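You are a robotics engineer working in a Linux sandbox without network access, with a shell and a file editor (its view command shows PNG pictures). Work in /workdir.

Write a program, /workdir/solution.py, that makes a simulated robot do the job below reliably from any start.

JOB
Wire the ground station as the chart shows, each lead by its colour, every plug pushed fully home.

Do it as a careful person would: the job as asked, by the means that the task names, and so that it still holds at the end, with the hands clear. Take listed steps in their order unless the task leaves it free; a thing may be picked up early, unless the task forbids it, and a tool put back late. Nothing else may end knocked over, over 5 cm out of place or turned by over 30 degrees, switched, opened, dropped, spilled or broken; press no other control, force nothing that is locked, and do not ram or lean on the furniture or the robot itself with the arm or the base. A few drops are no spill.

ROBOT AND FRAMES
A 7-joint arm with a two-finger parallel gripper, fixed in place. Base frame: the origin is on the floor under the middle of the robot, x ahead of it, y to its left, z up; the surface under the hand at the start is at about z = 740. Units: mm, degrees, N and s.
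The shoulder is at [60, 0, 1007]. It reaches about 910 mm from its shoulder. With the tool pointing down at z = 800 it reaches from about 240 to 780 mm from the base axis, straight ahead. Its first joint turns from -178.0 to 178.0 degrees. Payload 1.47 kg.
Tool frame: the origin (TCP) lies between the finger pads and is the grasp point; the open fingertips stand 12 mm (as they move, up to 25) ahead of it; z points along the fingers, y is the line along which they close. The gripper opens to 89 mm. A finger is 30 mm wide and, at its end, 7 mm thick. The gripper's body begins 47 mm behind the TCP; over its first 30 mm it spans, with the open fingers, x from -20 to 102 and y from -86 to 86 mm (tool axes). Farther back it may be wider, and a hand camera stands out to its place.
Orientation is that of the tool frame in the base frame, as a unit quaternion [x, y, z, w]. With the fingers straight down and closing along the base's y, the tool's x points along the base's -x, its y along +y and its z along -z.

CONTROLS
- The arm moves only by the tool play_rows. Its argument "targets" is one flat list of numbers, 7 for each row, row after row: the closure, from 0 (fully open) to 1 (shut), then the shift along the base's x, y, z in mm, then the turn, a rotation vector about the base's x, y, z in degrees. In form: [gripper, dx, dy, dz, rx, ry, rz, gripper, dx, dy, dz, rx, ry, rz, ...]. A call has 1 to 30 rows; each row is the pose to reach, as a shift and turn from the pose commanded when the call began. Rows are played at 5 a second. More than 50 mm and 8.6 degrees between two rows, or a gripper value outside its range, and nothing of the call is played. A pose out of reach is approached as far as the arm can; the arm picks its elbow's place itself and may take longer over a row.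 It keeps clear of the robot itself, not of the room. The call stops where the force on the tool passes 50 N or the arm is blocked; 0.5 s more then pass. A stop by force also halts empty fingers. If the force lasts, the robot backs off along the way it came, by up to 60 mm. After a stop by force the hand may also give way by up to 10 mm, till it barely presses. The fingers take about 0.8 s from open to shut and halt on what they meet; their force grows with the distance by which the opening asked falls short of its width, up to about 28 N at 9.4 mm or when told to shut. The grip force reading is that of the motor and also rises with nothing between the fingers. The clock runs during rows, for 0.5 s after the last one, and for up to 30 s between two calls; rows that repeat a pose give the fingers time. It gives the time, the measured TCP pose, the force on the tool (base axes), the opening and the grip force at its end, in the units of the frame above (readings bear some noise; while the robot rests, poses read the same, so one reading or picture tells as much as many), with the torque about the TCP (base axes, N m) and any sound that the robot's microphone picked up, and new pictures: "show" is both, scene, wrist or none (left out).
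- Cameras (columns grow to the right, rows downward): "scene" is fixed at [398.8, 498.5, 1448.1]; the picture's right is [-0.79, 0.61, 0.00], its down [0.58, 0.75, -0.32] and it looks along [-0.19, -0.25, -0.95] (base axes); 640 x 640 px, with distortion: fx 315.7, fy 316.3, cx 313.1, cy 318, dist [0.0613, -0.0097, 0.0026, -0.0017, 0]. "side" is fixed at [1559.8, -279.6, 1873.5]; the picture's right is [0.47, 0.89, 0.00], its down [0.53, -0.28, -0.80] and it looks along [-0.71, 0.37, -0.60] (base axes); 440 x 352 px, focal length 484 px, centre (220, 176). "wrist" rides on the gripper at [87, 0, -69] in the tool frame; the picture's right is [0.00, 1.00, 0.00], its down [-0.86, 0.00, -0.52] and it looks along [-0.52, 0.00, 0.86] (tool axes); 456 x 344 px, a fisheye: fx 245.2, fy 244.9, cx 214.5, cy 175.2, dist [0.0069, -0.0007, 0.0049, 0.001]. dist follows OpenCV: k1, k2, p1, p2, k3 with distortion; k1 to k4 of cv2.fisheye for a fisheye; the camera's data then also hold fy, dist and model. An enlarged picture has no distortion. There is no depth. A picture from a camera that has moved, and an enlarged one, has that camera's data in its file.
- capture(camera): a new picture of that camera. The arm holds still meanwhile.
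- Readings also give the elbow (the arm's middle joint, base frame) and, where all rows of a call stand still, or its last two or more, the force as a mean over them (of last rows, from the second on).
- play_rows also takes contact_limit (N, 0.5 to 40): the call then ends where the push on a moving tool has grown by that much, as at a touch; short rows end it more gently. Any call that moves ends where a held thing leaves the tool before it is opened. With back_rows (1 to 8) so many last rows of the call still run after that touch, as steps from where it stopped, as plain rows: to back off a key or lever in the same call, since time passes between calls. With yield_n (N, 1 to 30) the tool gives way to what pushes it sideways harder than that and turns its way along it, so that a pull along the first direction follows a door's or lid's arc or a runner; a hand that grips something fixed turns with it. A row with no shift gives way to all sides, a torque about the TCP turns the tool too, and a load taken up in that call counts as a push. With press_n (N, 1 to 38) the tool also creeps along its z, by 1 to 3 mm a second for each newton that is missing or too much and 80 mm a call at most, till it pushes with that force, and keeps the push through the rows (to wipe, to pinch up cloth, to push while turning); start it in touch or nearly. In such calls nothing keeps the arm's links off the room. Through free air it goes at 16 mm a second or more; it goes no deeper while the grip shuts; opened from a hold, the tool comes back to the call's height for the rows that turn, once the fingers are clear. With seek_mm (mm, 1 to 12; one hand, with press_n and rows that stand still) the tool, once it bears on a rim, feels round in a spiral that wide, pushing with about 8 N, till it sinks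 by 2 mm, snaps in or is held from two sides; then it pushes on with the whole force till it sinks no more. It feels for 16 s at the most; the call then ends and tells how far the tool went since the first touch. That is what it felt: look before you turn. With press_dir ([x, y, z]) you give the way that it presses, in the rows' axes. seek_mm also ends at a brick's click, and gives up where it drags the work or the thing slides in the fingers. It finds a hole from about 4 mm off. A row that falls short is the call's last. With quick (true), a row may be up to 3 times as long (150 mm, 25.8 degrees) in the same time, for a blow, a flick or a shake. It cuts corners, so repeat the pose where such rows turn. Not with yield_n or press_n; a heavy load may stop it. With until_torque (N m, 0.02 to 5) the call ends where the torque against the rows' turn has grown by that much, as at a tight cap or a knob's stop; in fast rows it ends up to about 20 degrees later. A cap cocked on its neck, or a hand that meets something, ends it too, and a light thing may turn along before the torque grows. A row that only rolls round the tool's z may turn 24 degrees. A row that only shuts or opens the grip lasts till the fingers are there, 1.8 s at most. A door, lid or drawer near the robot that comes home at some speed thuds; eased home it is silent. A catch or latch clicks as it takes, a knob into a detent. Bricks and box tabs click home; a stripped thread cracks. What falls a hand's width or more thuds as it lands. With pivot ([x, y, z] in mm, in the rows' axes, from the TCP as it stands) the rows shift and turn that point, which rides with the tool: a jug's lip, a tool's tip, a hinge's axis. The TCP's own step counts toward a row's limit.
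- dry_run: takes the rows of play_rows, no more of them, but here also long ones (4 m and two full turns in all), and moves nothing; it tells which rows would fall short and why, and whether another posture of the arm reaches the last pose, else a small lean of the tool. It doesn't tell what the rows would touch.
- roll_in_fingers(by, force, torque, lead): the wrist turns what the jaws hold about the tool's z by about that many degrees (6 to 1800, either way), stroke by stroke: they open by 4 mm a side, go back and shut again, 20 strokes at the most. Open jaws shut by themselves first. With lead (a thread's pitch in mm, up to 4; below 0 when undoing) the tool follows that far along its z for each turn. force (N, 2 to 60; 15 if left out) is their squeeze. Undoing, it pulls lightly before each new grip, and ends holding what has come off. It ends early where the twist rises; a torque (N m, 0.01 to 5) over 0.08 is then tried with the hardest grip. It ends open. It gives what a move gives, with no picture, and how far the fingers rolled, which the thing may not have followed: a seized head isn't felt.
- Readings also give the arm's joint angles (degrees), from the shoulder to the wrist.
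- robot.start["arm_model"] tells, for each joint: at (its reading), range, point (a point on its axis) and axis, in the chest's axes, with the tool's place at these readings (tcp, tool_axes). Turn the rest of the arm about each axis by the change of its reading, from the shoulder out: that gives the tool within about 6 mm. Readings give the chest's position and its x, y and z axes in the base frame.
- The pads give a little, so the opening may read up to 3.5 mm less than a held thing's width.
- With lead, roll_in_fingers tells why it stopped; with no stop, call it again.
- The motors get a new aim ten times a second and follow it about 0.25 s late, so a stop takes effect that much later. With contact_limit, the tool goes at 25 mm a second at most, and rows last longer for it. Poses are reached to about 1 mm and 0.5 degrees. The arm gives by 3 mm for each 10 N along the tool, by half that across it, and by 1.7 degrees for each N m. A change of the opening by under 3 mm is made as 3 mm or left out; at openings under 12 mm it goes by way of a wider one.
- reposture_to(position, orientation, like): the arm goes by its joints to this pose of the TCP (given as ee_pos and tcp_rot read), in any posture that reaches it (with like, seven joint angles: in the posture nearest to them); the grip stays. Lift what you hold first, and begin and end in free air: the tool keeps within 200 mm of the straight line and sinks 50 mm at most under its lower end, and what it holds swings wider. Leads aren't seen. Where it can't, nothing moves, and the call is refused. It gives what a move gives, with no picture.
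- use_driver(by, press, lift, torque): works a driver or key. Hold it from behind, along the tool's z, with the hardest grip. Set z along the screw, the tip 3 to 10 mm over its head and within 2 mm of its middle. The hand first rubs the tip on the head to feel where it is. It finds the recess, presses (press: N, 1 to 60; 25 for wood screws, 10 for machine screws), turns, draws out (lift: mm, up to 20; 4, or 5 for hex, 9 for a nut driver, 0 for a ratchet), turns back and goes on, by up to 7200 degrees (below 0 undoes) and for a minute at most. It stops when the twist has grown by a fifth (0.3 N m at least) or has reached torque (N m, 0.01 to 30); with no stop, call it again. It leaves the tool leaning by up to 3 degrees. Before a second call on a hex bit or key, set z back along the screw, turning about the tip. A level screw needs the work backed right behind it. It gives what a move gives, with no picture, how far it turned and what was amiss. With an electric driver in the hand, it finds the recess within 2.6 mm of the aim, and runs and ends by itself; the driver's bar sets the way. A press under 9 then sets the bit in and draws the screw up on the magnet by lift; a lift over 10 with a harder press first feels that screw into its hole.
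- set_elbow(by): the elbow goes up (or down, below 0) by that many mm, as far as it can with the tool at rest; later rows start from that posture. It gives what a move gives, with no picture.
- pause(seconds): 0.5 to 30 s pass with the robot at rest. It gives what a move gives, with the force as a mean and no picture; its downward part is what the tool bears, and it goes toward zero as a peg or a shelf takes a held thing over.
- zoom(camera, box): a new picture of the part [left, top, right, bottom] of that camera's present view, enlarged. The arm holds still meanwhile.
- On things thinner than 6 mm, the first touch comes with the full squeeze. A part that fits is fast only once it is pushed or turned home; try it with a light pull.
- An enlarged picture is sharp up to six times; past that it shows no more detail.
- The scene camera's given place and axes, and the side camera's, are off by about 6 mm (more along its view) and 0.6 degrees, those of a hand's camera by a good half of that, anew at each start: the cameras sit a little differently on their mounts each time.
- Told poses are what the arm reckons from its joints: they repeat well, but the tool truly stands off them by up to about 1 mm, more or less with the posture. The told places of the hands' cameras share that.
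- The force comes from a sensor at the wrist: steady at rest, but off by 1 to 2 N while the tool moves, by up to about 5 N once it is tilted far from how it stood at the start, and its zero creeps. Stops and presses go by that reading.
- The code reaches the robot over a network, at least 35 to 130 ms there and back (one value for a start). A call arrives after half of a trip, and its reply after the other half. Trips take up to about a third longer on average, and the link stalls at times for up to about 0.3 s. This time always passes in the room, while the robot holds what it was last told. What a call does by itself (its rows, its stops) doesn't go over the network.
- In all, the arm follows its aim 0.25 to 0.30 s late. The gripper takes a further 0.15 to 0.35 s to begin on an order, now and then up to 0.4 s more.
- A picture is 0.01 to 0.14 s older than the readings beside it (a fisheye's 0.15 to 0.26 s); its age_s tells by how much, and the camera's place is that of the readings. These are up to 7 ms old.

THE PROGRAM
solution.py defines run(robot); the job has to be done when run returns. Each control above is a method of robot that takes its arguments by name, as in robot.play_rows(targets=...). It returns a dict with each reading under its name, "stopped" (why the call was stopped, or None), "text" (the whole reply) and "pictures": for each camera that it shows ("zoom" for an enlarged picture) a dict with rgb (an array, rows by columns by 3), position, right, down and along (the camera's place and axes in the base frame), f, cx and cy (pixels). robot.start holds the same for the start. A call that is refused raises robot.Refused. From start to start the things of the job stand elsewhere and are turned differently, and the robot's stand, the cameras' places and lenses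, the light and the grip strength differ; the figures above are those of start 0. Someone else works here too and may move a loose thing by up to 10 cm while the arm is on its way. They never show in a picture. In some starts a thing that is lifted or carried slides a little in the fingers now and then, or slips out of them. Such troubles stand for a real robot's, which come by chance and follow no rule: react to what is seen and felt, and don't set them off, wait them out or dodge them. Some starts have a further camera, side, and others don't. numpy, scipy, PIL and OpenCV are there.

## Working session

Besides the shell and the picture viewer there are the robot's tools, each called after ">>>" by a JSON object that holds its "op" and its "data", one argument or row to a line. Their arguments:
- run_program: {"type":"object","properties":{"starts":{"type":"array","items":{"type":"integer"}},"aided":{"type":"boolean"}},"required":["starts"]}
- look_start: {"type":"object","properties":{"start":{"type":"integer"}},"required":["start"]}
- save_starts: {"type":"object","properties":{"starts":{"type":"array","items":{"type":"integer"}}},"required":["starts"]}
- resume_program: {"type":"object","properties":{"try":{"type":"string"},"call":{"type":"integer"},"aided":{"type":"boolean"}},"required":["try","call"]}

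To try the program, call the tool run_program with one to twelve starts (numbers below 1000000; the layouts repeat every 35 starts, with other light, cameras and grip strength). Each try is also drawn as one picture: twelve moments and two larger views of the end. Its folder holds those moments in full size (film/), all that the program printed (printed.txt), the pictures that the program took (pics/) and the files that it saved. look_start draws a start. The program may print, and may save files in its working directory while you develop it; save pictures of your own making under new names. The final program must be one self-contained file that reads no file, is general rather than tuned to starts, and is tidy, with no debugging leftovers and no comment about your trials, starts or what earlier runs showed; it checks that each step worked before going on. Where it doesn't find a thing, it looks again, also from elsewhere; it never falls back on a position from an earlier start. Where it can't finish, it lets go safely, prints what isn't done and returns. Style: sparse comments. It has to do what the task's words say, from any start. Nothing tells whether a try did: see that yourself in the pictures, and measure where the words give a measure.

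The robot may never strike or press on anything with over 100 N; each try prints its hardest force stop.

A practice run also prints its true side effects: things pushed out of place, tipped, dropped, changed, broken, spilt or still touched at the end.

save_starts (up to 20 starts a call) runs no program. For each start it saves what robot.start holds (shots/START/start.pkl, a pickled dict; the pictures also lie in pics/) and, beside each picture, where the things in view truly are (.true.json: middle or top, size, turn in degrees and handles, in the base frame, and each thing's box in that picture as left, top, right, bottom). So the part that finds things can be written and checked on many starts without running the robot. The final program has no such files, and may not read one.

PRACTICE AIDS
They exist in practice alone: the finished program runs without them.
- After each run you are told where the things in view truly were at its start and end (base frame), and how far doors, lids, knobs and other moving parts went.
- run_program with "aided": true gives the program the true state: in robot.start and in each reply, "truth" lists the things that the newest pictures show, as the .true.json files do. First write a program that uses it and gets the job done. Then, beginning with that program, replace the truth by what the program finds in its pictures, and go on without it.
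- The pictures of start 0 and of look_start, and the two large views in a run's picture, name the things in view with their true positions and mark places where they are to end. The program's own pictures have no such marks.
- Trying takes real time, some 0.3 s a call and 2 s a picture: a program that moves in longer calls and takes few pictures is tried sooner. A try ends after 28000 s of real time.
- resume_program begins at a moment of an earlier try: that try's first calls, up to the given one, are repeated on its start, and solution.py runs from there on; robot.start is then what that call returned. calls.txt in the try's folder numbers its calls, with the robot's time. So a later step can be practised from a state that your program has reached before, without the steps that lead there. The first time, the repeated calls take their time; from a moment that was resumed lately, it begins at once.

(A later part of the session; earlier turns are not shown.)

```bash
cd /workdir && ls && cat src/00_head.py src/10_view.py src/20_kin.py
```

```text
base.py
cam.py
coarse.py
debug.py
exp1.py
kin.py
kin2.py
kq.py
layouts.py
mont.py
pics
runs
shots
showlog.py
solution.py
src
start0
t.py
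tmp
"""Wire the ground station as its chart shows.

The station's frame has x to the right along the fronts of the devices, y into them and z up
from the table; its origin lies under the power box's middle socket.
"""
import itertools
from dataclasses import dataclass

import cv2
import numpy as np
from scipy import ndimage
from scipy.optimize import least_squares, linear_sum_assignment, minimize
from scipy.spatial.transform import Rotation as Rot

TABLE = 740.0
UP = np.array([0.0, 0.0, 1.0])

HUES = {"red": 0.0, "orange": 21.0, "yellow": 47.0, "blue": 214.0, "purple": 277.0}

# Sockets in the order in which the chart draws them: device, label, place along the front.
SOCKETS = [
    ("receiver", "DC IN", -180.0), ("receiver", "AV OUT", -130.0),
    ("power box", "5 V", -48.0), ("power box", "12 V", 0.0), ("power box", "9 V", 48.0),
    ("recorder", "AV IN", 124.0), ("recorder", "DC IN", 172.0), ("recorder", "AV OUT", 220.0),
    ("monitor", "DC IN", 302.0), ("monitor", "AV IN", 352.0),
]
SOCKET_HEIGHT = 40.0
DEVICES = {
    "receiver": [(-211, 0, 0), (-99, 72, 72)],
    "power box": [(-73, 0, 0), (73, 86, 82)],
    "recorder": [(99, 0, 0), (245, 76, 72)],
    "monitor": [(271, 0, 0), (433, 46, 182)],
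}
ANTENNAS = [(-220, 38, 70), (-152, 82, 155)]
CHART_AND_WALL = [[(-255, 118, 0), (255, 400, 200)], [(-255, 155, 200), (255, 400, 400)],
                  [(-2000, 290, 0), (2000, 400, 2000)]]
CHART_FOOT, CHART_LEAN = np.array([0.0, 124.0, 88.0]), 20.0

PLUG_HALF = np.array([15.0, 6.5, 6.5])
SLEEVE = 10.0
LEAD_LENGTH = 440.0

FULL_OPENING = 88.8
READY_OPENING = 20.0


class Trouble(Exception):
    """A step didn't work."""


def unit(v):
    v = np.asarray(v, float)
    return v / np.linalg.norm(v)


def wrap(degrees):
    return (degrees + 180.0) % 360.0 - 180.0


def turn(axis, degrees):
    return Rot.from_rotvec(unit(axis) * degrees, degrees=True).as_matrix()


def level(heading):
    return np.array([np.cos(np.radians(heading)), np.sin(np.radians(heading)), 0.0])


def heading_of(v):
    return np.degrees(np.arctan2(v[..., 1], v[..., 0]))


def tool_axes(heading, tilt=0.0, roll=0.0):
    """Fingers down with the camera toward the heading, then leaning back by tilt and to the right by roll."""
    return Rot.from_euler("ZXY", [heading, 180 + roll, tilt], degrees=True).as_matrix()


def rot_y(a):
    c, s, o = np.cos(a), np.sin(a), np.zeros_like(a)
    return np.stack([c, o, s, o, o + 1, o, -s, o, c], -1).reshape(np.shape(a) + (3, 3))


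def rot_z(a):
    c, s, o = np.cos(a), np.sin(a), np.zeros_like(a)
    return np.stack([c, -s, o, s, c, o, o, o, o + 1], -1).reshape(np.shape(a) + (3, 3))


def corners(low, high):
    return np.array(list(itertools.product(*zip(low, high))), float)


def is_av(socket):
    return SOCKETS[socket][1].startswith("AV")


def pin_length(socket):
    return 14.0 if is_av(socket) else 10.0


def socket_name(socket):
    return " ".join(SOCKETS[socket][:2])


class View:
    """A picture with its camera. fix corrects the camera's mount: a shift and a turn in its own axes."""

    def __init__(self, picture, fix=np.zeros(6)):
        self.picture, self.rgb = picture, picture["rgb"]
        u, _, v = np.linalg.svd(np.array([picture[k] for k in ("right", "down", "along")], float))
        self.place = np.array(picture["position"], float) + fix[:3] @ u @ v
        self.axes = Rot.from_rotvec(fix[3:], degrees=True).as_matrix() @ u @ v
        self.focal = np.array([picture["f"], picture.get("fy", picture["f"])])
        self.centre = np.array([picture["cx"], picture["cy"]])
        self.model, self.dist = picture.get("model"), picture.get("dist")

    def project(self, points):
        return self.pixels((np.asarray(points, float) - self.place) @ self.axes.T)

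    def pixels(self, seen):
        k = self.dist
        if self.model == "fisheye":
            r = np.maximum(np.hypot(seen[..., 0], seen[..., 1]), 1e-9)
            a = np.arctan2(r, seen[..., 2])
            xy = seen[..., :2] * (a * np.polyval([*k[3::-1], 1], a * a) / r)[..., None]
        else:
            xy = np.clip(seen[..., :2] / np.maximum(seen[..., 2:], 1e-3), -1.8, 1.8)
            if self.model:
                x, y = xy[..., 0], xy[..., 1]
                r2 = x * x + y * y
                gain = np.polyval([k[4], k[1], k[0], 1], r2)
                xy = np.stack([x * gain + 2 * k[2] * x * y + k[3] * (r2 + 2 * x * x),
                               y * gain + k[2] * (r2 + 2 * y * y) + 2 * k[3] * x * y], -1)
        return xy * self.focal + self.centre

    def sample(self, image, points):
        """The image's values at a 2-D array of points; zero where they are out of the picture."""
        uv = self.project(points).astype(np.float32)
        return cv2.remap(image, uv[..., 0], uv[..., 1], cv2.INTER_LINEAR)


def sheet(origin, across, down, columns, rows):
    """Points of a flat grid, rows by columns."""
    return (np.asarray(origin, float) + np.multiply.outer(np.asarray(rows, float), down)[:, None]
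            + np.multiply.outer(np.asarray(columns, float), across)[None])


def white_of(rgb):
    """The colour of the picture's bright, plain surfaces."""
    px = rgb[::3, ::3].reshape(-1, 3).astype(np.float32) + 1
    top = px.max(1)
    plain = (px.min(1) > 0.55 * top) & (top < 253)
    if plain.sum() < 50:
        return np.full(3, top.max(), np.float32)
    px = px[plain]
    return np.median(px[px.sum(1) >= np.median(px.sum(1))], 0)


def balanced(rgb, white=None):
    return cv2.GaussianBlur(rgb.astype(np.float32), (0, 0), 0.6) / (white_of(rgb) if white is None else white)


def ramp(x, low, high):
    return np.clip((x - low) / (high - low), 0, 1)


class Station:
    """Where the row of devices stands, and which of its sockets hold a plug."""

    def __init__(self, x, y, facing):
        self.origin, self.facing = np.array([x, y, TABLE]), facing
        self.axes = np.column_stack([level(facing - 90), level(facing), UP])
        self.inward = self.axes[:, 1]
        self.filled = set()

    def local(self, points):
        return (points - self.origin) @ self.axes

    def base(self, points):
        return np.asarray(points, float) @ self.axes.T + self.origin

    def socket(self, index):
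        return self.base([SOCKETS[index][2], 0.0, SOCKET_HEIGHT])

    def plug_box(self, index):
        x = SOCKETS[index][2]
        return [(x - 7, -42, SOCKET_HEIGHT - 7), (x + 7, 0, SOCKET_HEIGHT + 7)]

    def boxes(self):
        return np.array([*DEVICES.values(), ANTENNAS, *CHART_AND_WALL, *map(self.plug_box, self.filled)], float)

    def distance(self, points):
        """From each point to the nearest part of the station; below zero inside it."""
        p, best = self.local(points).astype(np.float32), np.inf
        for low, high in self.boxes().astype(np.float32):
            out = np.maximum(low - p, p - high)
            best = np.minimum(best, np.linalg.norm(np.maximum(out, 0), axis=-1) + np.minimum(out.max(-1), 0))
        return best

    def hides(self, eye, points, margin=4.0):
        """Whether the station stands between the eye and each point."""
        start = self.local(eye)
        way = self.local(points) - start + 1e-6
        hidden = np.zeros(way.shape[:-1], bool)
        for low, high in self.boxes():
            a, b = (low - margin - start) / way, (high + margin - start) / way
            enter, leave = np.minimum(a, b).max(-1), np.maximum(a, b).min(-1)
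            hidden |= (enter < leave) & (enter < 1) & (leave > 0)
        return hidden


class Kinematics:
    """The arm as a chain of z, y, z, y, z, y, z joints, measured from its model."""

    def __init__(self, start):
        model = start["arm_model"]
        R, shift, points = np.eye(3), np.zeros(3), []
        for point, axis, at in zip(np.array(model["point"]), model["axis"], model["at"]):
            points.append(R @ point + shift)
            back = Rot.from_rotvec(-unit(axis) * at, degrees=True).as_matrix()
            shift, R = shift + R @ (point - back @ point), R @ back
        flat = np.array([1.0, 0.0, 1.0])
        self.shoulder = points[1] + start["chest position"]
        self.upper = (points[3] - points[1]) * flat
        self.fore = (points[5] - points[3]) * flat
        self.hand = (R @ model["tcp"] + shift - points[5]) * flat
        self.mount = np.round(R @ np.transpose(model["tool_axes"]))
        self.limits = np.array(model["range"], float)

    def forward(self, q):
        """Elbow, wrist, TCP and tool axes for joint angles of shape (..., 7)."""
        a = np.moveaxis(np.radians(q), -1, 0)
        R3 = rot_z(a[0]) @ rot_y(a[1]) @ rot_z(a[2])
        R4 = R3 @ rot_y(a[3])
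        R6 = R4 @ rot_z(a[4]) @ rot_y(a[5])
        elbow = self.shoulder + R3 @ self.upper
        wrist = elbow + R4 @ self.fore
        return elbow, wrist, wrist + R6 @ self.hand, R6 @ rot_z(a[6]) @ self.mount

    def postures(self, p, R):
        """Joint angles that reach a pose, sampled along the last joint."""
        q7 = np.radians(np.arange(*self.limits[6], 1.5))
        R6 = R @ self.mount.T @ rot_z(-q7)
        reach = p - R6 @ self.hand - self.shoulder
        a, b = np.linalg.norm(self.upper), np.linalg.norm(self.fore)
        bend = ((reach ** 2).sum(1) - a * a - b * b) / (2 * a * b)
        q4 = np.arccos(np.clip(bend, -1, 1)) + np.arctan2(*self.upper[::2]) - np.arctan2(*self.fore[::2])
        v = rot_y(-q4) @ self.upper + self.fore
        w = np.einsum("nji,nj->ni", R6, reach)
        sine = -w[:, 1] / v[:, 0]
        ok = (np.abs(bend) < 1) & (np.abs(sine) < 1)
        q4, q7, R6, v, w, first = q4[ok], q7[ok], R6[ok], v[ok], w[ok], np.arcsin(sine[ok])
        found = []
        for q5 in (first, np.pi - first):
            q6 = np.arctan2(v[:, 0] * np.cos(q5), v[:, 2]) - np.arctan2(w[:, 0], w[:, 2])
            R3 = R6 @ rot_y(-q6) @ rot_z(-q5) @ rot_y(-q4)
            for s in (1, -1):
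                found.append(np.column_stack([
                    np.arctan2(s * R3[:, 1, 2], s * R3[:, 0, 2]), s * np.arccos(np.clip(R3[:, 2, 2], -1, 1)),
                    np.arctan2(s * R3[:, 2, 1], -s * R3[:, 2, 0]), q4, q5, q6, q7]))
        q = np.degrees(np.vstack(found))
        q[:, 4:6] = (q[:, 4:6] + 180) % 360 - 180
        return q[((q > self.limits[:, 0]) & (q < self.limits[:, 1])).all(1)]
```

```bash
cd /workdir && cat src/30_arm.py src/40_station.py
```

```text
def finger_tip(opening):
    """How far the fingertips stand ahead of the TCP."""
    return np.sqrt(55.0 ** 2 - (opening / 2 - 9.0) ** 2) - 30.0


def hand_points(opening):
    """Points on the outside of the hand and its camera, in the tool frame."""
    gap, tip = opening / 2, finger_tip(opening)
    side = [(x, gap + y, tip - z) for x in (-15, 0, 15) for y, z in ((0, 0), (7, 0), (7, 12), (7, 25), (7, 40))]
    side += [(x, gap + y, tip - z) for x in (-8, 8)
             for y, z in ((14, 10), (14, 25), (18, 45), (29, 54), (40, 62), (51, 70), (47, 84))]
    side += [(x * a, y * b, z) for x, y, z in ((22, 52, -47), (27, 53, -72), (31, 52, -98), (34, 50, -124), (37, 47, -150))
             for a, b in ((-1, 0), (1, 0), (-1, 0.5), (1, 0.5), (-0.8, 1), (0.8, 1), (0, 1))]
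    side += [(38 * np.cos(a), 38 * np.sin(a), -180) for a in np.linspace(0, np.pi, 5)] + [(0, 53, -165)]
    side += [(x, 14, z) for x, z in ((-56, -84), (-56, -102), (-56, -121), (97, -67), (109, -88), (87, -101), (74, -80))]
    side = np.array(side, float)
    return np.vstack([side, side * [1, -1, 1]])


def segment_distance(points, a, b):
    t = np.clip((points - a) @ (b - a) / ((b - a) @ (b - a)), 0, 1)
    return np.linalg.norm(points - a - t[..., None] * (b - a), axis=-1)


class Planner:
    """Chooses postures, and ways between them, that keep off the station, the table and the robot itself."""

    MAST = np.array([[-80.0, 190.0, 700.0], [-95.0, 180.0, 1900.0]])

    def __init__(self, start):
        self.kin, self.station = Kinematics(start), None
        self.hand = hand_points(READY_OPENING)
        self.column = np.array([self.kin.shoulder * [1, 1, 0], self.kin.shoulder])

    def gaps(self, q):
        """Free room in mm: round the hand, round the links, and between the arm and the robot's own body."""
        elbow, wrist, tcp, R = self.kin.forward(q)
        hand = tcp[..., None, :] + self.hand[::2] @ np.swapaxes(R, -1, -2)
        neck = tcp - 235 * R[..., 2]
        links = np.stack([neck, wrist, 0.7 * wrist + 0.3 * elbow, 0.35 * wrist + 0.65 * elbow, elbow], -2)
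        hand_gap, link_gap = hand[..., 2].min(-1) - TABLE, links[..., 2].min(-1) - TABLE - 65
        if self.station:
            hand_gap = np.minimum(hand_gap, self.station.distance(hand).min(-1))
            link_gap = np.minimum(link_gap, self.station.distance(links).min(-1) - 62)
        upper = (elbow + self.kin.shoulder)[..., None, :] / 2
        own = np.minimum.reduce([
            segment_distance(hand, *self.column).min(-1) - 70,
            segment_distance(links[..., :2, :], *self.column).min(-1) - 125,
            segment_distance(np.concatenate([links, upper], -2), *self.MAST).min(-1) - 105])
        return hand_gap, link_gap, own

    def strain(self, q):
        """How awkward postures are, by their joints alone."""
        spare = np.minimum(q - self.kin.limits[:, 0], self.kin.limits[:, 1] - q)
        spare[..., 3] = np.minimum(1.7 * (self.kin.limits[3, 1] - q[..., 3]), q[..., 3] - 30)
        low_elbow = np.maximum(self.kin.shoulder[2] + 250 - self.kin.forward(q)[0][..., 2], 0)
        low_elbow *= ramp(q[..., 3], 60, 130) + 0.3
        return (6 * (ramp(spare, 25, 0) ** 2).sum(-1) + (low_elbow / 90) ** 2
                + (q[..., 2] / 110) ** 2 + (q[..., 4] / 170) ** 2)

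    def postures(self, p, R, count=24):
        """Good postures for a pose with their costs, the best first."""
        q = self.kin.postures(p, R)
        cost = self.strain(q)
        keep = spread(q, cost, 2 * count)
        q, cost = q[keep], cost[keep]
        _, links, own = self.gaps(q)
        cost = cost + 4 * ramp(own, 35, 0) ** 2 + 3 * ramp(links, 30, 0) ** 2 + 99 * ((own < 0) | (links < 0))
        order = np.argsort(cost)[:count]
        order = order[cost[order] < 12]
        return q[order], cost[order]

    def way_cost(self, a, b, load=None):
        """Cost of straight moves of the joints from postures a to postures b; infinite where they won't do."""
        a, b = np.broadcast_arrays(a, b)
        steps = int(np.clip(np.abs(b - a).max(initial=0) / 9, 7, 22))
        t = np.linspace(0, 1, steps)[:, None]
        q = a[:, None] + t * (b - a)[:, None]
        _, _, tcp, R = self.kin.forward(q)
        stray = np.linalg.norm(tcp - tcp[:, :1] - t * (tcp[:, -1:] - tcp[:, :1]), axis=-1).max(1)
        sink = np.minimum(tcp[:, 0, 2], tcp[:, -1, 2]) - tcp[..., 2].min(1)
        ok = (stray < 185) & (sink < 45)
        if load:
            ok &= load.allows(tcp, R) & (stray < 90)
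        for gap, margin in zip(self.gaps(q[ok]), (25, 15, 10)):
            need = np.minimum(margin, gap[:, :1] - 2 + 150 * t[:, 0]), gap[:, -1:] - 2 + 150 * (1 - t[:, 0])
            stray[ok] += np.where((gap >= np.minimum(*need)).all(1), 0, np.inf)
        return np.where(ok, stray / 100 + np.linalg.norm((b - a) * [1, 1, 1, 1, 0.7, 0.7, 0.5], axis=1) / 120, np.inf)

    def routes(self, q, goals, costs, load=None):
        """Lists of postures that lead from q to one of the goals, the best first."""
        direct = costs + self.way_cost(q[None], goals, load)
        for i in np.argsort(direct)[:5]:
            if direct[i] < costs.min() + 5:
                yield [goals[i]]
        goals, costs = goals[:12], costs[:12]
        _, _, (p0, p1), (R0, R1) = self.kin.forward(np.array([q, goals[0]]))
        swing = wrap(heading_of(R1[:, 1]) - heading_of(R0[:, 1]))
        vias = []
        for share, rise, whole in itertools.product((0.15, 0.5, 0.85), (0, 1), (0,) if load else (0, 1)):
            p = p0 + share * (p1 - p0)
            p[2] = p[2] + 60 * rise + 15 if load else max(p[2], TABLE + 260) + 130 * rise
            p[:2] *= max(1, 380 / np.hypot(*p[:2]))
            heading = heading_of(R0[:, 1]) + 90 + share * (swing - 360 * whole * np.sign(swing))
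            lean = np.degrees(np.arcsin(R0[2, 0])) if load else 0
            vias.append(self.postures(p, tool_axes(heading, lean), 10)[0])
        vias = np.vstack(vias)
        first = self.way_cost(q[None], vias, load)
        near = np.argsort(first)[:25]
        near = near[np.isfinite(first[near])]
        total = np.array([first[v] + costs + self.way_cost(vias[v][None], goals, load) for v in near]).reshape(-1, len(goals))
        for i in np.argsort(total.min(1))[:6]:
            if np.isfinite(total[i].min()):
                yield [vias[near[i]], goals[total[i].argmin()]]
        last = self.way_cost(vias, goals[:1], load)
        far = np.argsort(last)[:25]
        for v in near:
            across = last[far] + self.way_cost(vias[v][None], vias[far], load)
            if np.isfinite(across.min()):
                yield [vias[v], vias[far[across.argmin()]], goals[0]]


def spread(q, cost, count):
    """The cheapest postures that differ from one another."""
    free, chosen = cost < 12, []
    while free.any() and len(chosen) < count:
        chosen.append(np.flatnonzero(free)[cost[free].argmin()])
        free &= np.abs(q - q[chosen[-1]]).max(1) > 12
    return np.array(chosen, int)


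class Arm:
    """The robot's controls, in absolute poses."""

    def __init__(self, robot):
        self.robot, self.planner = robot, Planner(robot.start)
        self.closure, self.fix, self.sounds = 0.0, np.zeros(6), ""
        self.note(robot.start)
        self.lens = View(robot.start["pictures"]["wrist"])
        self.eye = (self.lens.place - self.p) @ self.R
        self.eye_axes = self.lens.axes @ self.R

    def note(self, reply):
        self.p = np.array(reply["ee_pos"], float)
        self.R = Rot.from_quat(reply["tcp_rot"]).as_matrix()
        self.q = np.array(reply["joint angles"], float)
        self.opening, self.stopped = reply["opening"], reply["stopped"]
        self.force = np.array(reply.get("mean force", reply["wrist_force"]), float)
        self.sounds += str(reply.get("heard", ""))

    def rows(self, p, R, step, rest):
        shift, spin = np.asarray(p, float) - self.p, Rot.from_matrix(R @ self.R.T).as_rotvec(degrees=True)
        n = int(np.clip(np.ceil(max(np.linalg.norm(shift) / step, np.linalg.norm(spin) / 6)), 1, 30 - rest))
        return [float(x) for k in range(1, n + rest + 1)
                for x in (self.closure, *(shift * min(k, n) / n), *(spin * min(k, n) / n))]

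    def line(self, p, R=None, step=20.0, rest=1, **options):
        """A straight move. Tells whether it ran to its end."""
        self.note(self.robot.play_rows(targets=self.rows(p, self.R if R is None else R, step, rest), **options))
        return not self.stopped and np.linalg.norm(self.p - p) < 3

    def reaches(self, p, R=None):
        reply = self.robot.dry_run(targets=self.rows(p, self.R if R is None else R, 20.0, 0))
        return "fall short" not in reply["text"]

    def grip(self, opening, rest=2):
        self.closure = float(1 - opening / FULL_OPENING)
        self.line(self.p, rest=rest)

    def travel(self, p, R, goals=None, load=None):
        """Go through free air to a pose, in a posture of the planner's choice."""
        goals, costs = self.planner.postures(p, R) if goals is None else goals
        for _ in range(3 if len(goals) else 0):
            start = self.q
            for route in itertools.islice(self.planner.routes(start, goals, costs, load), 14):
                poses = [self.planner.kin.forward(q)[2:] for q in route[:-1]] + [(p, R)]
                if all(self.reposture(*pose, q) for pose, q in zip(poses, route)):
                    return
                if np.abs(self.q - start).max() > 2:
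                    break
            else:
                break
        raise Trouble("no way to the pose")

    def reposture(self, p, R, like):
        try:
            self.note(self.robot.reposture_to(position=[float(x) for x in p], like=like.tolist(),
                                              orientation=Rot.from_matrix(R).as_quat().tolist()))
        except self.robot.Refused:
            return False
        if self.stopped:
            raise Trouble("the arm was stopped on its way")
        return np.linalg.norm(self.p - p) < 5

    def pixels(self, points, p, R):
        """Where the hand's camera would see points with the tool at a pose."""
        return self.lens.pixels(((points - p) @ R - self.eye) @ self.eye_axes.T)

    def aim(self, points, eye, heading=None):
        """Bring the hand's camera to eye, turned so that it sees the points clear of the fingers."""
        options = []
        width = self.lens.rgb.shape[1]
        for angles in itertools.product(range(0, 360, 15), range(-60, 61, 10), range(-30, 31, 15)):
            R = tool_axes(*angles)
            p = eye - R @ self.eye
            u, v = self.pixels(points, p, R).T
            if u.min() > 12 and u.max() < width - 30 and v.min() > 10 and v.max() < 190:
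                off = 0 if heading is None else wrap(angles[0] - heading)
                options.append(((off / 25) ** 2 + (angles[1] / 45) ** 2 + (angles[2] / 25) ** 2, p, R))
        ranked = []
        for cost, p, R in sorted(options, key=lambda o: o[0])[:60]:
            hand = p + self.planner.hand @ R.T
            if hand[:, 2].min() > TABLE + 55 and (not self.planner.station or self.planner.station.distance(hand).min() > 30):
                goals, costs = self.planner.postures(p, R, 12)
                if len(goals):
                    ranked.append((cost + (costs + np.linalg.norm(goals - self.q, axis=1) / 130).min(), p, R))
        for _, p, R in sorted(ranked, key=lambda o: o[0])[:4]:
            try:
                return self.travel(p, R)
            except Trouble:
                continue
        raise Trouble("no place to look from")

    def look(self, points=None):
        """A picture from the hand's camera, enlarged round the points if there are any."""
        if points is None:
            return View(self.robot.capture(camera="wrist")["pictures"]["wrist"], self.fix)
        uv, size = self.pixels(points, self.p, self.R), np.array(self.lens.rgb.shape[1::-1])
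        half = np.maximum((uv.max(0) - uv.min(0)) / 2, 38)
        middle = np.clip((uv.max(0) + uv.min(0)) / 2, 38, size - 38)
        box = [*np.maximum(middle - half, 0), *np.minimum(middle + half, size)]
        return View(self.robot.zoom(camera="wrist", box=[int(x) for x in box])["pictures"]["zoom"], self.fix)


def spot_station(views):
    """A rough place of the station, from its blue receiver and green recorder; None if they don't show."""
    step, reach = 6.0, np.arange(-900, 900, 6.0)
    grid = sheet([0, 0, TABLE + 70], [1, 0, 0], [0, 1, 0], reach, reach)
    blue, green = np.zeros((2, *grid.shape[:2]), np.float32)
    for view in views:
        r, g, b = balanced(view.rgb).transpose(2, 0, 1)
        top = np.maximum.reduce([r, g, b]) + 0.05
        blue += view.sample(ramp((b - np.maximum(1.3 * r, g)) / top, 0.12, 0.22), grid)
        green += view.sample(ramp((g - np.maximum(r, b)) / top, 0.08, 0.18), grid)
    kernel = sheet([0, 0, TABLE], [step, 0, 0], [0, step, 0], np.arange(-44, 45), np.arange(-44, 45))
    best, found = 0.35, None
    for facing in range(0, 360, 2):
        around, score = Station(0, 0, facing).local(kernel)[..., :2], grid @ level(facing) > 200
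        for image, device in ((blue, "receiver"), (green, "recorder")):
            low, high = np.array(DEVICES[device])[:, :2]
            inside = ((around > low) & (around < high)).all(-1).astype(np.float32)
            score = score * np.sqrt(np.abs(cv2.filter2D(image, -1, inside / inside.sum(), borderType=cv2.BORDER_CONSTANT)))
        if score.max() > best:
            best, found = score.max(), Station(*grid.reshape(-1, 3)[score.argmax(), :2], facing)
    return found


def ring_response(grey, radius, scale):
    """How much a thin bright ring stands out, all the way round, at each pixel."""
    half = int((radius + 2.5) * scale)
    y, x = np.mgrid[-half:half + 1, -half:half + 1] / scale
    r, angle = np.hypot(x, y), np.arctan2(y, x)
    parts = []
    for a in np.arange(8) * np.pi / 4:
        sector = np.maximum(np.cos(angle - a) - 0.8, 0)
        bands = [sector * np.exp(-0.5 * ((r - radius - d) / 0.3) ** 2) for d in (0, -1.0, 1.1)]
        ring, inner, outer = (cv2.filter2D(grey, -1, (b / b.sum()).astype(np.float32)) for b in bands)
        parts.append((ring - np.maximum(inner, outer) + 0.25 * (ring - inner)) / (ring + 10))
    return np.sort(parts, 0)[:5].mean(0)


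def find_rings(view, station, sockets, slack):
    """Pixels of the rings of one device's sockets, sought within slack of where they are thought to be."""
    scale, xs = 5, np.array([SOCKETS[s][2] for s in sockets])
    pad = int(slack) + 14
    grid = station.base(sheet([xs[0], 0, SOCKET_HEIGHT], [1 / scale, 0, 0], [0, 0, -1 / scale],
                              np.arange(-pad * scale, (xs[-1] - xs[0] + pad) * scale), np.arange(-pad * scale, pad * scale)))
    grey = view.sample(cv2.GaussianBlur(view.rgb.astype(np.float32).mean(2), (0, 0), 0.5), grid)
    maps = {av: ring_response(grey, 2.25 if av else 3.25, scale) for av in set(map(is_av, sockets))}
    loose = {av: ndimage.maximum_filter(np.sqrt(np.maximum(m, 0)), 13) for av, m in maps.items()}
    shifts = np.arange(-int(slack * scale), int(slack * scale) + 1)
    best = (-1.0,)
    for stretch in np.linspace(-slack, slack, 7) / 250 + 1:
        columns = np.round(((xs - xs.mean()) * stretch + xs.mean() - xs[0] + pad) * scale).astype(int)
        score = sum(loose[is_av(s)][np.ix_(shifts + pad * scale, shifts + c)] for s, c in zip(sockets, columns))
        score = ndimage.uniform_filter(score, 5)
        row, column = np.unravel_index(score.argmax(), score.shape)
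        best = max(best, (score.max(), shifts[row] + pad * scale, tuple(columns + shifts[column])))
    found = {}
    for s, column in zip(sockets, best[2]):
        window = np.s_[best[1] - 10:best[1] + 11, column - 10:column + 11]
        response = maps[is_av(s)][window]
        if response.max() > 0.03:
            weight = np.maximum(response - 0.6 * response.max(), 0)
            found[s] = view.project((grid[window] * weight[..., None]).sum((0, 1)) / weight.sum())
    return found


def fit_station(sightings, rough):
    """The station's place and the camera's mount that best explain the rings, with each ring's miss in mm."""
    def misses(x):
        station, out = Station(*x[:3]), []
        for picture, rings in sightings:
            view = View(picture, x[3:])
            for s, uv in rings.items():
                depth = (station.socket(s) - view.place) @ view.axes[2]
                out.append((view.project(station.socket(s)) - uv) / view.focal * depth)
        return np.array(out).reshape(-1, 2)

    guess = np.r_[rough.origin[:2], rough.facing, np.zeros(6)]
    doubt = np.array([40, 40, 5, 3, 3, 3, 0.4, 0.4, 0.4])
    x = guess
    for loss in ("soft_l1", "cauchy"):
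        x = least_squares(lambda x: np.r_[misses(x).ravel() / 0.5, (x - guess) / doubt], x, loss=loss, f_scale=2.0).x
    return Station(*x[:3]), x[3:], np.linalg.norm(misses(x), axis=1)


def read_chart(view, station):
    """The lead's colour for each socket, from the lines that hang under the chart's terminals; None if unclear."""
    slope = np.array([0, np.sin(np.radians(CHART_LEAN)), np.cos(np.radians(CHART_LEAN))])
    grid = station.base(sheet(CHART_FOOT, [0.5, 0, 0], slope, np.arange(-470, 470), np.arange(60, 170)))
    image = cv2.blur(view.sample(view.rgb.astype(np.float32), grid), (1, 3))
    paper = cv2.blur(cv2.morphologyEx(image, cv2.MORPH_CLOSE, np.ones((1, 25))), (25, 1)) + 1
    ink = np.clip(image / paper, 0, 1)
    bright = paper.min(2) > 0.6 * np.percentile(paper.min(2), 85)
    names, votes = list(HUES), {}
    for row, lit in zip(ink, bright):
        runs, count = ndimage.label((np.ptp(row, axis=1) > 0.13) & lit)
        if count == len(SOCKETS):
            colours = np.array([row[runs == k + 1].mean(0) for k in range(count)], np.float32)
            off = np.abs(wrap(cv2.cvtColor(colours[None], cv2.COLOR_RGB2HSV)[0, :, :1] - np.repeat([*HUES.values()], 2)))
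            lines, slots = linear_sum_assignment(off ** 2)
            if off[lines, slots].max() < 25:
                reading = tuple(names[k // 2] for k in slots)
                votes[reading] = votes.get(reading, 0) + 1
    reading = max(votes, key=votes.get, default=None)
    if reading is None or votes[reading] < max(4, 0.7 * sum(votes.values())):
        return None
    pairs = {name: [s for s, colour in enumerate(reading) if colour == name] for name in names}
    return pairs if all(is_av(a) == is_av(b) for a, b in pairs.values()) else None


def locate_station(arm):
    views = [View(picture) for picture in arm.robot.start["pictures"].values()]
    bearing = heading_of(arm.p)
    for swing in (0, 45, -45, 90, -90, None):
        station = spot_station(views)
        if station or swing is None:
            break
        spot = 450 * level(bearing + swing)
        arm.aim(np.array([spot + TABLE * UP]), 0.8 * spot + (TABLE + 520) * UP)
        views.append(arm.look())
    if not station:
        raise Trouble("the ground station wasn't found")
    return station


def measure_station(arm, station):
    """Sight all sockets from several sides, which also calibrates the hand's camera."""
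    groups = {name: [s for s, socket in enumerate(SOCKETS) if socket[0] == name] for name in DEVICES}
    shots = []
    stands = [(-150, 90, "receiver", "power box"), (-60, 0, "receiver", "power box", "recorder"),
              (130, -90, "power box", "recorder"), (250, -90, "recorder", "monitor"), (260, 150, "recorder", "monitor"),
              (-100, 180, "receiver", "power box"), (300, 0, "recorder", "monitor"), (80, 90, "power box", "recorder")]
    for count, (x, heading, *devices) in enumerate(stands, 1):
        frames = [station.base(corners((SOCKETS[groups[d][0]][2] - 22, 0, 18), (SOCKETS[groups[d][-1]][2] + 22, 0, 62)))
                  for d in devices]
        arm.planner.station = station
        try:
            arm.aim(np.vstack(frames), station.base([x, -165, 195]), station.facing + heading)
        except Trouble:
            continue
        shots += [(arm.look(frame).picture, groups[d]) for d, frame in zip(devices, frames)]
        if count < 5:
            continue
        fitted, fix = station, np.zeros(6)
        for slack in (22, 4):
            sightings = [(picture, find_rings(View(picture, fix), fitted, group, slack)) for picture, group in shots]
            fitted, fix, misses = fit_station(sightings, station)
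        seen = np.array([s for _, rings in sightings for s in rings])[misses < 1.5]
        trace("rings", len(misses), len(seen), np.round(np.median(misses), 2), fitted.origin.round(1), round(fitted.facing, 2), fix.round(2))
        if len(seen) >= 18 and len(set(seen)) == len(SOCKETS):
            arm.planner.station, arm.fix = fitted, fix
            return fitted
    raise Trouble("the sockets weren't found")


def study_chart(arm, station):
    terminals = station.base(corners((-225, 150, 165), (225, 178, 240)))
    for eye in ([0, -130, 400], [50, -90, 440], [-40, -160, 340]):
        try:
            arm.aim(terminals, station.base(eye))
        except Trouble:
            continue
        pairs = read_chart(arm.look(terminals), station)
        if pairs:
            return pairs
    raise Trouble("the chart couldn't be read")
```

```bash
cd /workdir && cat debug.py exp1.py mont.py cam.py layouts.py; ls runs; nproc; free -g
```

```text
import pickle as _pk, time as _time, traceback as _tb
_LOG = []
_ARM = [None]
def trace(*a):
    print('   .', *a)
def keep(tag, **kw):
    _LOG.append((tag, kw))
class _Spy:
    def __init__(s, r): s._r = r; s.start = r.start; s.Refused = r.Refused; s.n = 0; s.clock = 0
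    def __getattr__(s, name):
        f = getattr(s._r, name)
        def call(**kw):
            try: rep = f(**kw)
            except s._r.Refused as e:
                print('      refused', name, str(e)[:80], np.round(kw.get('position', [])), np.round(kw.get('like', []))); raise
            s.n += 1; s.clock = rep.get('clock', s.clock)
            if name == 'reposture_to': print('      #%d %.0fs rp' % (s.n, s.clock), rep['ee_pos'], np.round(rep['joint angles']).astype(int), 'dq %.0f' % np.abs(np.array(rep['joint angles']) - kw['like']).max(), rep['stopped'] or '', rep.get('heard', ''))
            if name == 'play_rows': print('      #%d %.0fs rows' % (s.n, s.clock), rep['ee_pos'], rep.get('mean force', rep['wrist_force']), rep['opening'], (rep['stopped'] or '')[:60], rep.get('heard', ''), rep.get('the tool went since the first touch', ''))
            if name == 'dry_run' and 'short' in rep['text']: print('      dry', rep['text'][:120])
            if name in ('capture', 'zoom'):
                a = _ARM[0]
                keep('pic', n=s.n, pic=list(rep['pictures'].values())[0], p=a.p, R=a.R, fix=a.fix, opening=a.opening, truth=rep.get('truth'),
                     station=a.planner.station and (*a.planner.station.origin[:2], a.planner.station.facing, set(a.planner.station.filled)))
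            return rep
        return call
_init = Arm.__init__
def _spy_init(self, robot):
    _ARM[0] = self; _init(self, robot)
Arm.__init__ = _spy_init
_run = run
def run(robot):
    t = _time.time(); c = _time.process_time()
    np.set_printoptions(precision=2, suppress=True, linewidth=200)
    spy = _Spy(robot)
    try: _run(spy)
    finally:
        _pk.dump(_LOG, open('log.pkl', 'wb'))
        print('real %.0f s, cpu %.0f s, sim %.0f s' % (_time.time() - t, _time.process_time() - c, spy.clock))
def run(robot):
    arm = Arm(robot)
    arm.grip(READY_OPENING)
    rough = locate_station(arm); trace('rough', rough.origin, rough.facing)
    station = measure_station(arm, rough)
    trace(study_chart(arm, station))
    for x in (-150, 290):
        arm.aim(station.base(corners((x-200, -240, 0), (x+200, -10, 0))), station.base([x, -130, 340]))
        arm.look()
import cv2, numpy as np, sys
def mont(ims, cols, labels=None, size=None):
    if size: ims=[cv2.resize(i,size,interpolation=cv2.INTER_AREA if i.shape[1]>size[0] else cv2.INTER_CUBIC) for i in ims]
    h=max(i.shape[0] for i in ims); w=max(i.shape[1] for i in ims)
    rows=(len(ims)+cols-1)//cols
    out=np.zeros((rows*h,cols*w,3),np.uint8)
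    for k,i in enumerate(ims):
        r,c=divmod(k,cols); out[r*h:r*h+i.shape[0],c*w:c*w+i.shape[1]]=i
        if labels: cv2.putText(out,str(labels[k]),(c*w+4,r*h+18),0,0.6,(0,255,255),2)
    return out
if __name__=='__main__':
    o=sys.argv[1]; cols=int(sys.argv[2]); fs=sys.argv[3:]
    cv2.imwrite(o,mont([cv2.imread(f) for f in fs],cols,[f.split('/')[-1][:-4] for f in fs]))
import numpy as np, cv2, pickle
class Cam:
    def __init__(s,pic):
        s.rgb=pic['rgb']; s.c=np.array(pic['position'],float)
        A=np.array([pic['right'],pic['down'],pic['along']],float); u,_,v=np.linalg.svd(A); s.A=u@v
        s.f=np.array([pic['f'],pic.get('fy',pic['f'])]); s.o=np.array([pic['cx'],pic['cy']])
        s.model=pic.get('model'); s.k=np.array(pic.get('dist',[0]*5),float)
    def proj(s,P):
        Q=(np.asarray(P,float)-s.c)@s.A.T
        if s.model=='fisheye':
            r=np.maximum(np.hypot(Q[...,0],Q[...,1]),1e-9); t=np.arctan2(r,Q[...,2]); t2=t*t
            xy=Q[...,:2]*(t*(1+t2*(s.k[0]+t2*(s.k[1]+t2*(s.k[2]+t2*s.k[3]))))/r)[...,None]
        else:
            xy=Q[...,:2]/np.maximum(Q[...,2:],1e-3)
            if s.model:
                x,y=xy[...,0],xy[...,1]; r2=x*x+y*y; k=s.k; g=1+r2*(k[0]+r2*(k[1]+r2*k[4]))
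                xy=np.stack([x*g+2*k[2]*x*y+k[3]*(r2+2*x*x),y*g+k[2]*(r2+2*y*y)+2*k[3]*x*y],-1)
        return xy*s.f+s.o
    def ray(s,uv):
        xy=(np.asarray(uv,float)-s.o)/s.f
        if s.model=='fisheye':
            r=np.maximum(np.linalg.norm(xy,axis=-1),1e-9); t=r.copy()
            for _ in range(8):
                t2=t*t; t=r/(1+t2*(s.k[0]+t2*(s.k[1]+t2*(s.k[2]+t2*s.k[3]))))
            d=np.concatenate([xy*(np.sin(t)/r)[...,None],np.cos(t)[...,None]],-1)
        else:
            if s.model: xy=cv2.undistortPoints(xy.reshape(-1,1,2),np.eye(3),s.k).reshape(xy.shape)
            d=np.concatenate([xy,np.ones_like(xy[...,:1])],-1)
        d=d@s.A
        return d/np.linalg.norm(d,axis=-1,keepdims=True)
    def hit(s,uv,p0,n):
        d=s.ray(uv); n=np.array(n,float)
        return s.c+d*(((np.array(p0)-s.c)@n)/(d@n))[...,None]
    def rect(s,o,u,v,w,h):
        g=np.array(o,float)+np.arange(w)[None,:,None]*np.array(u,float)+np.arange(h)[:,None,None]*np.array(v,float)
        m=s.proj(g).astype(np.float32)
        return cv2.remap(s.rgb,m[...,0],m[...,1],cv2.INTER_LINEAR)
def tri(cams,uvs):
    M=np.zeros((3,3)); b=np.zeros(3)
    for c,uv in zip(cams,uvs):
        d=c.ray(uv); Q=np.eye(3)-np.outer(d,d); M+=Q; b+=Q@c.c
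    return np.linalg.solve(M,b)
import pickle,json,glob,numpy as np
res=pickle.load(open('/workdir/tmp/coarse.pkl','rb'))
def layout(s):
    p,yaw=res[s%35]; p=np.array(p,float)
    if yaw==0: p=np.array([439,round((p[1]+11)/50)*50-11.])
    else: p=np.array([round((p[0]-11)/50)*50+11.,round((p[1]-492)/50)*50+492.])
    th={}
    for f in glob.glob(f'/workdir/shots/{s}/pics/*.true.json'):
        for t in json.load(open(f))['things']:
            if 'plug' in t['name']: th[(t['name'],tuple(t['centre']))]=t
    return p,yaw,list(th.values())
if __name__=='__main__':
  for s in range(35):
    p,yaw,th=layout(s); n=np.array([np.cos(np.radians(yaw)),np.sin(np.radians(yaw))]); u=np.array([n[1],-n[0]])
    out=[]
    for c in 'red yellow blue orange purple'.split():
        q=sorted([(int((t['centre'][:2]-p)@u),int(-(t['centre'][:2]-p)@n)) for t in th if c in t['name']])
        out.append(c[0]+'%d,%d %d,%d'%(*q[0],*q[1]))
    P=np.array([t['centre'][:2] for t in th]); D=np.linalg.norm(P[:,None]-P[None],axis=2)+999*np.eye(10)
    print(s,p.astype(int),' '.join(out),'dmin',int(D.min()))
003_start4
004_start4
005_start4
006_start31
007_start4
008_start4
009_start0
009_start18
009_start4
2
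               total        used        free      shared  buff/cache   available
Mem:               3           0           3           0           0           3
Swap:              0           0           0
```

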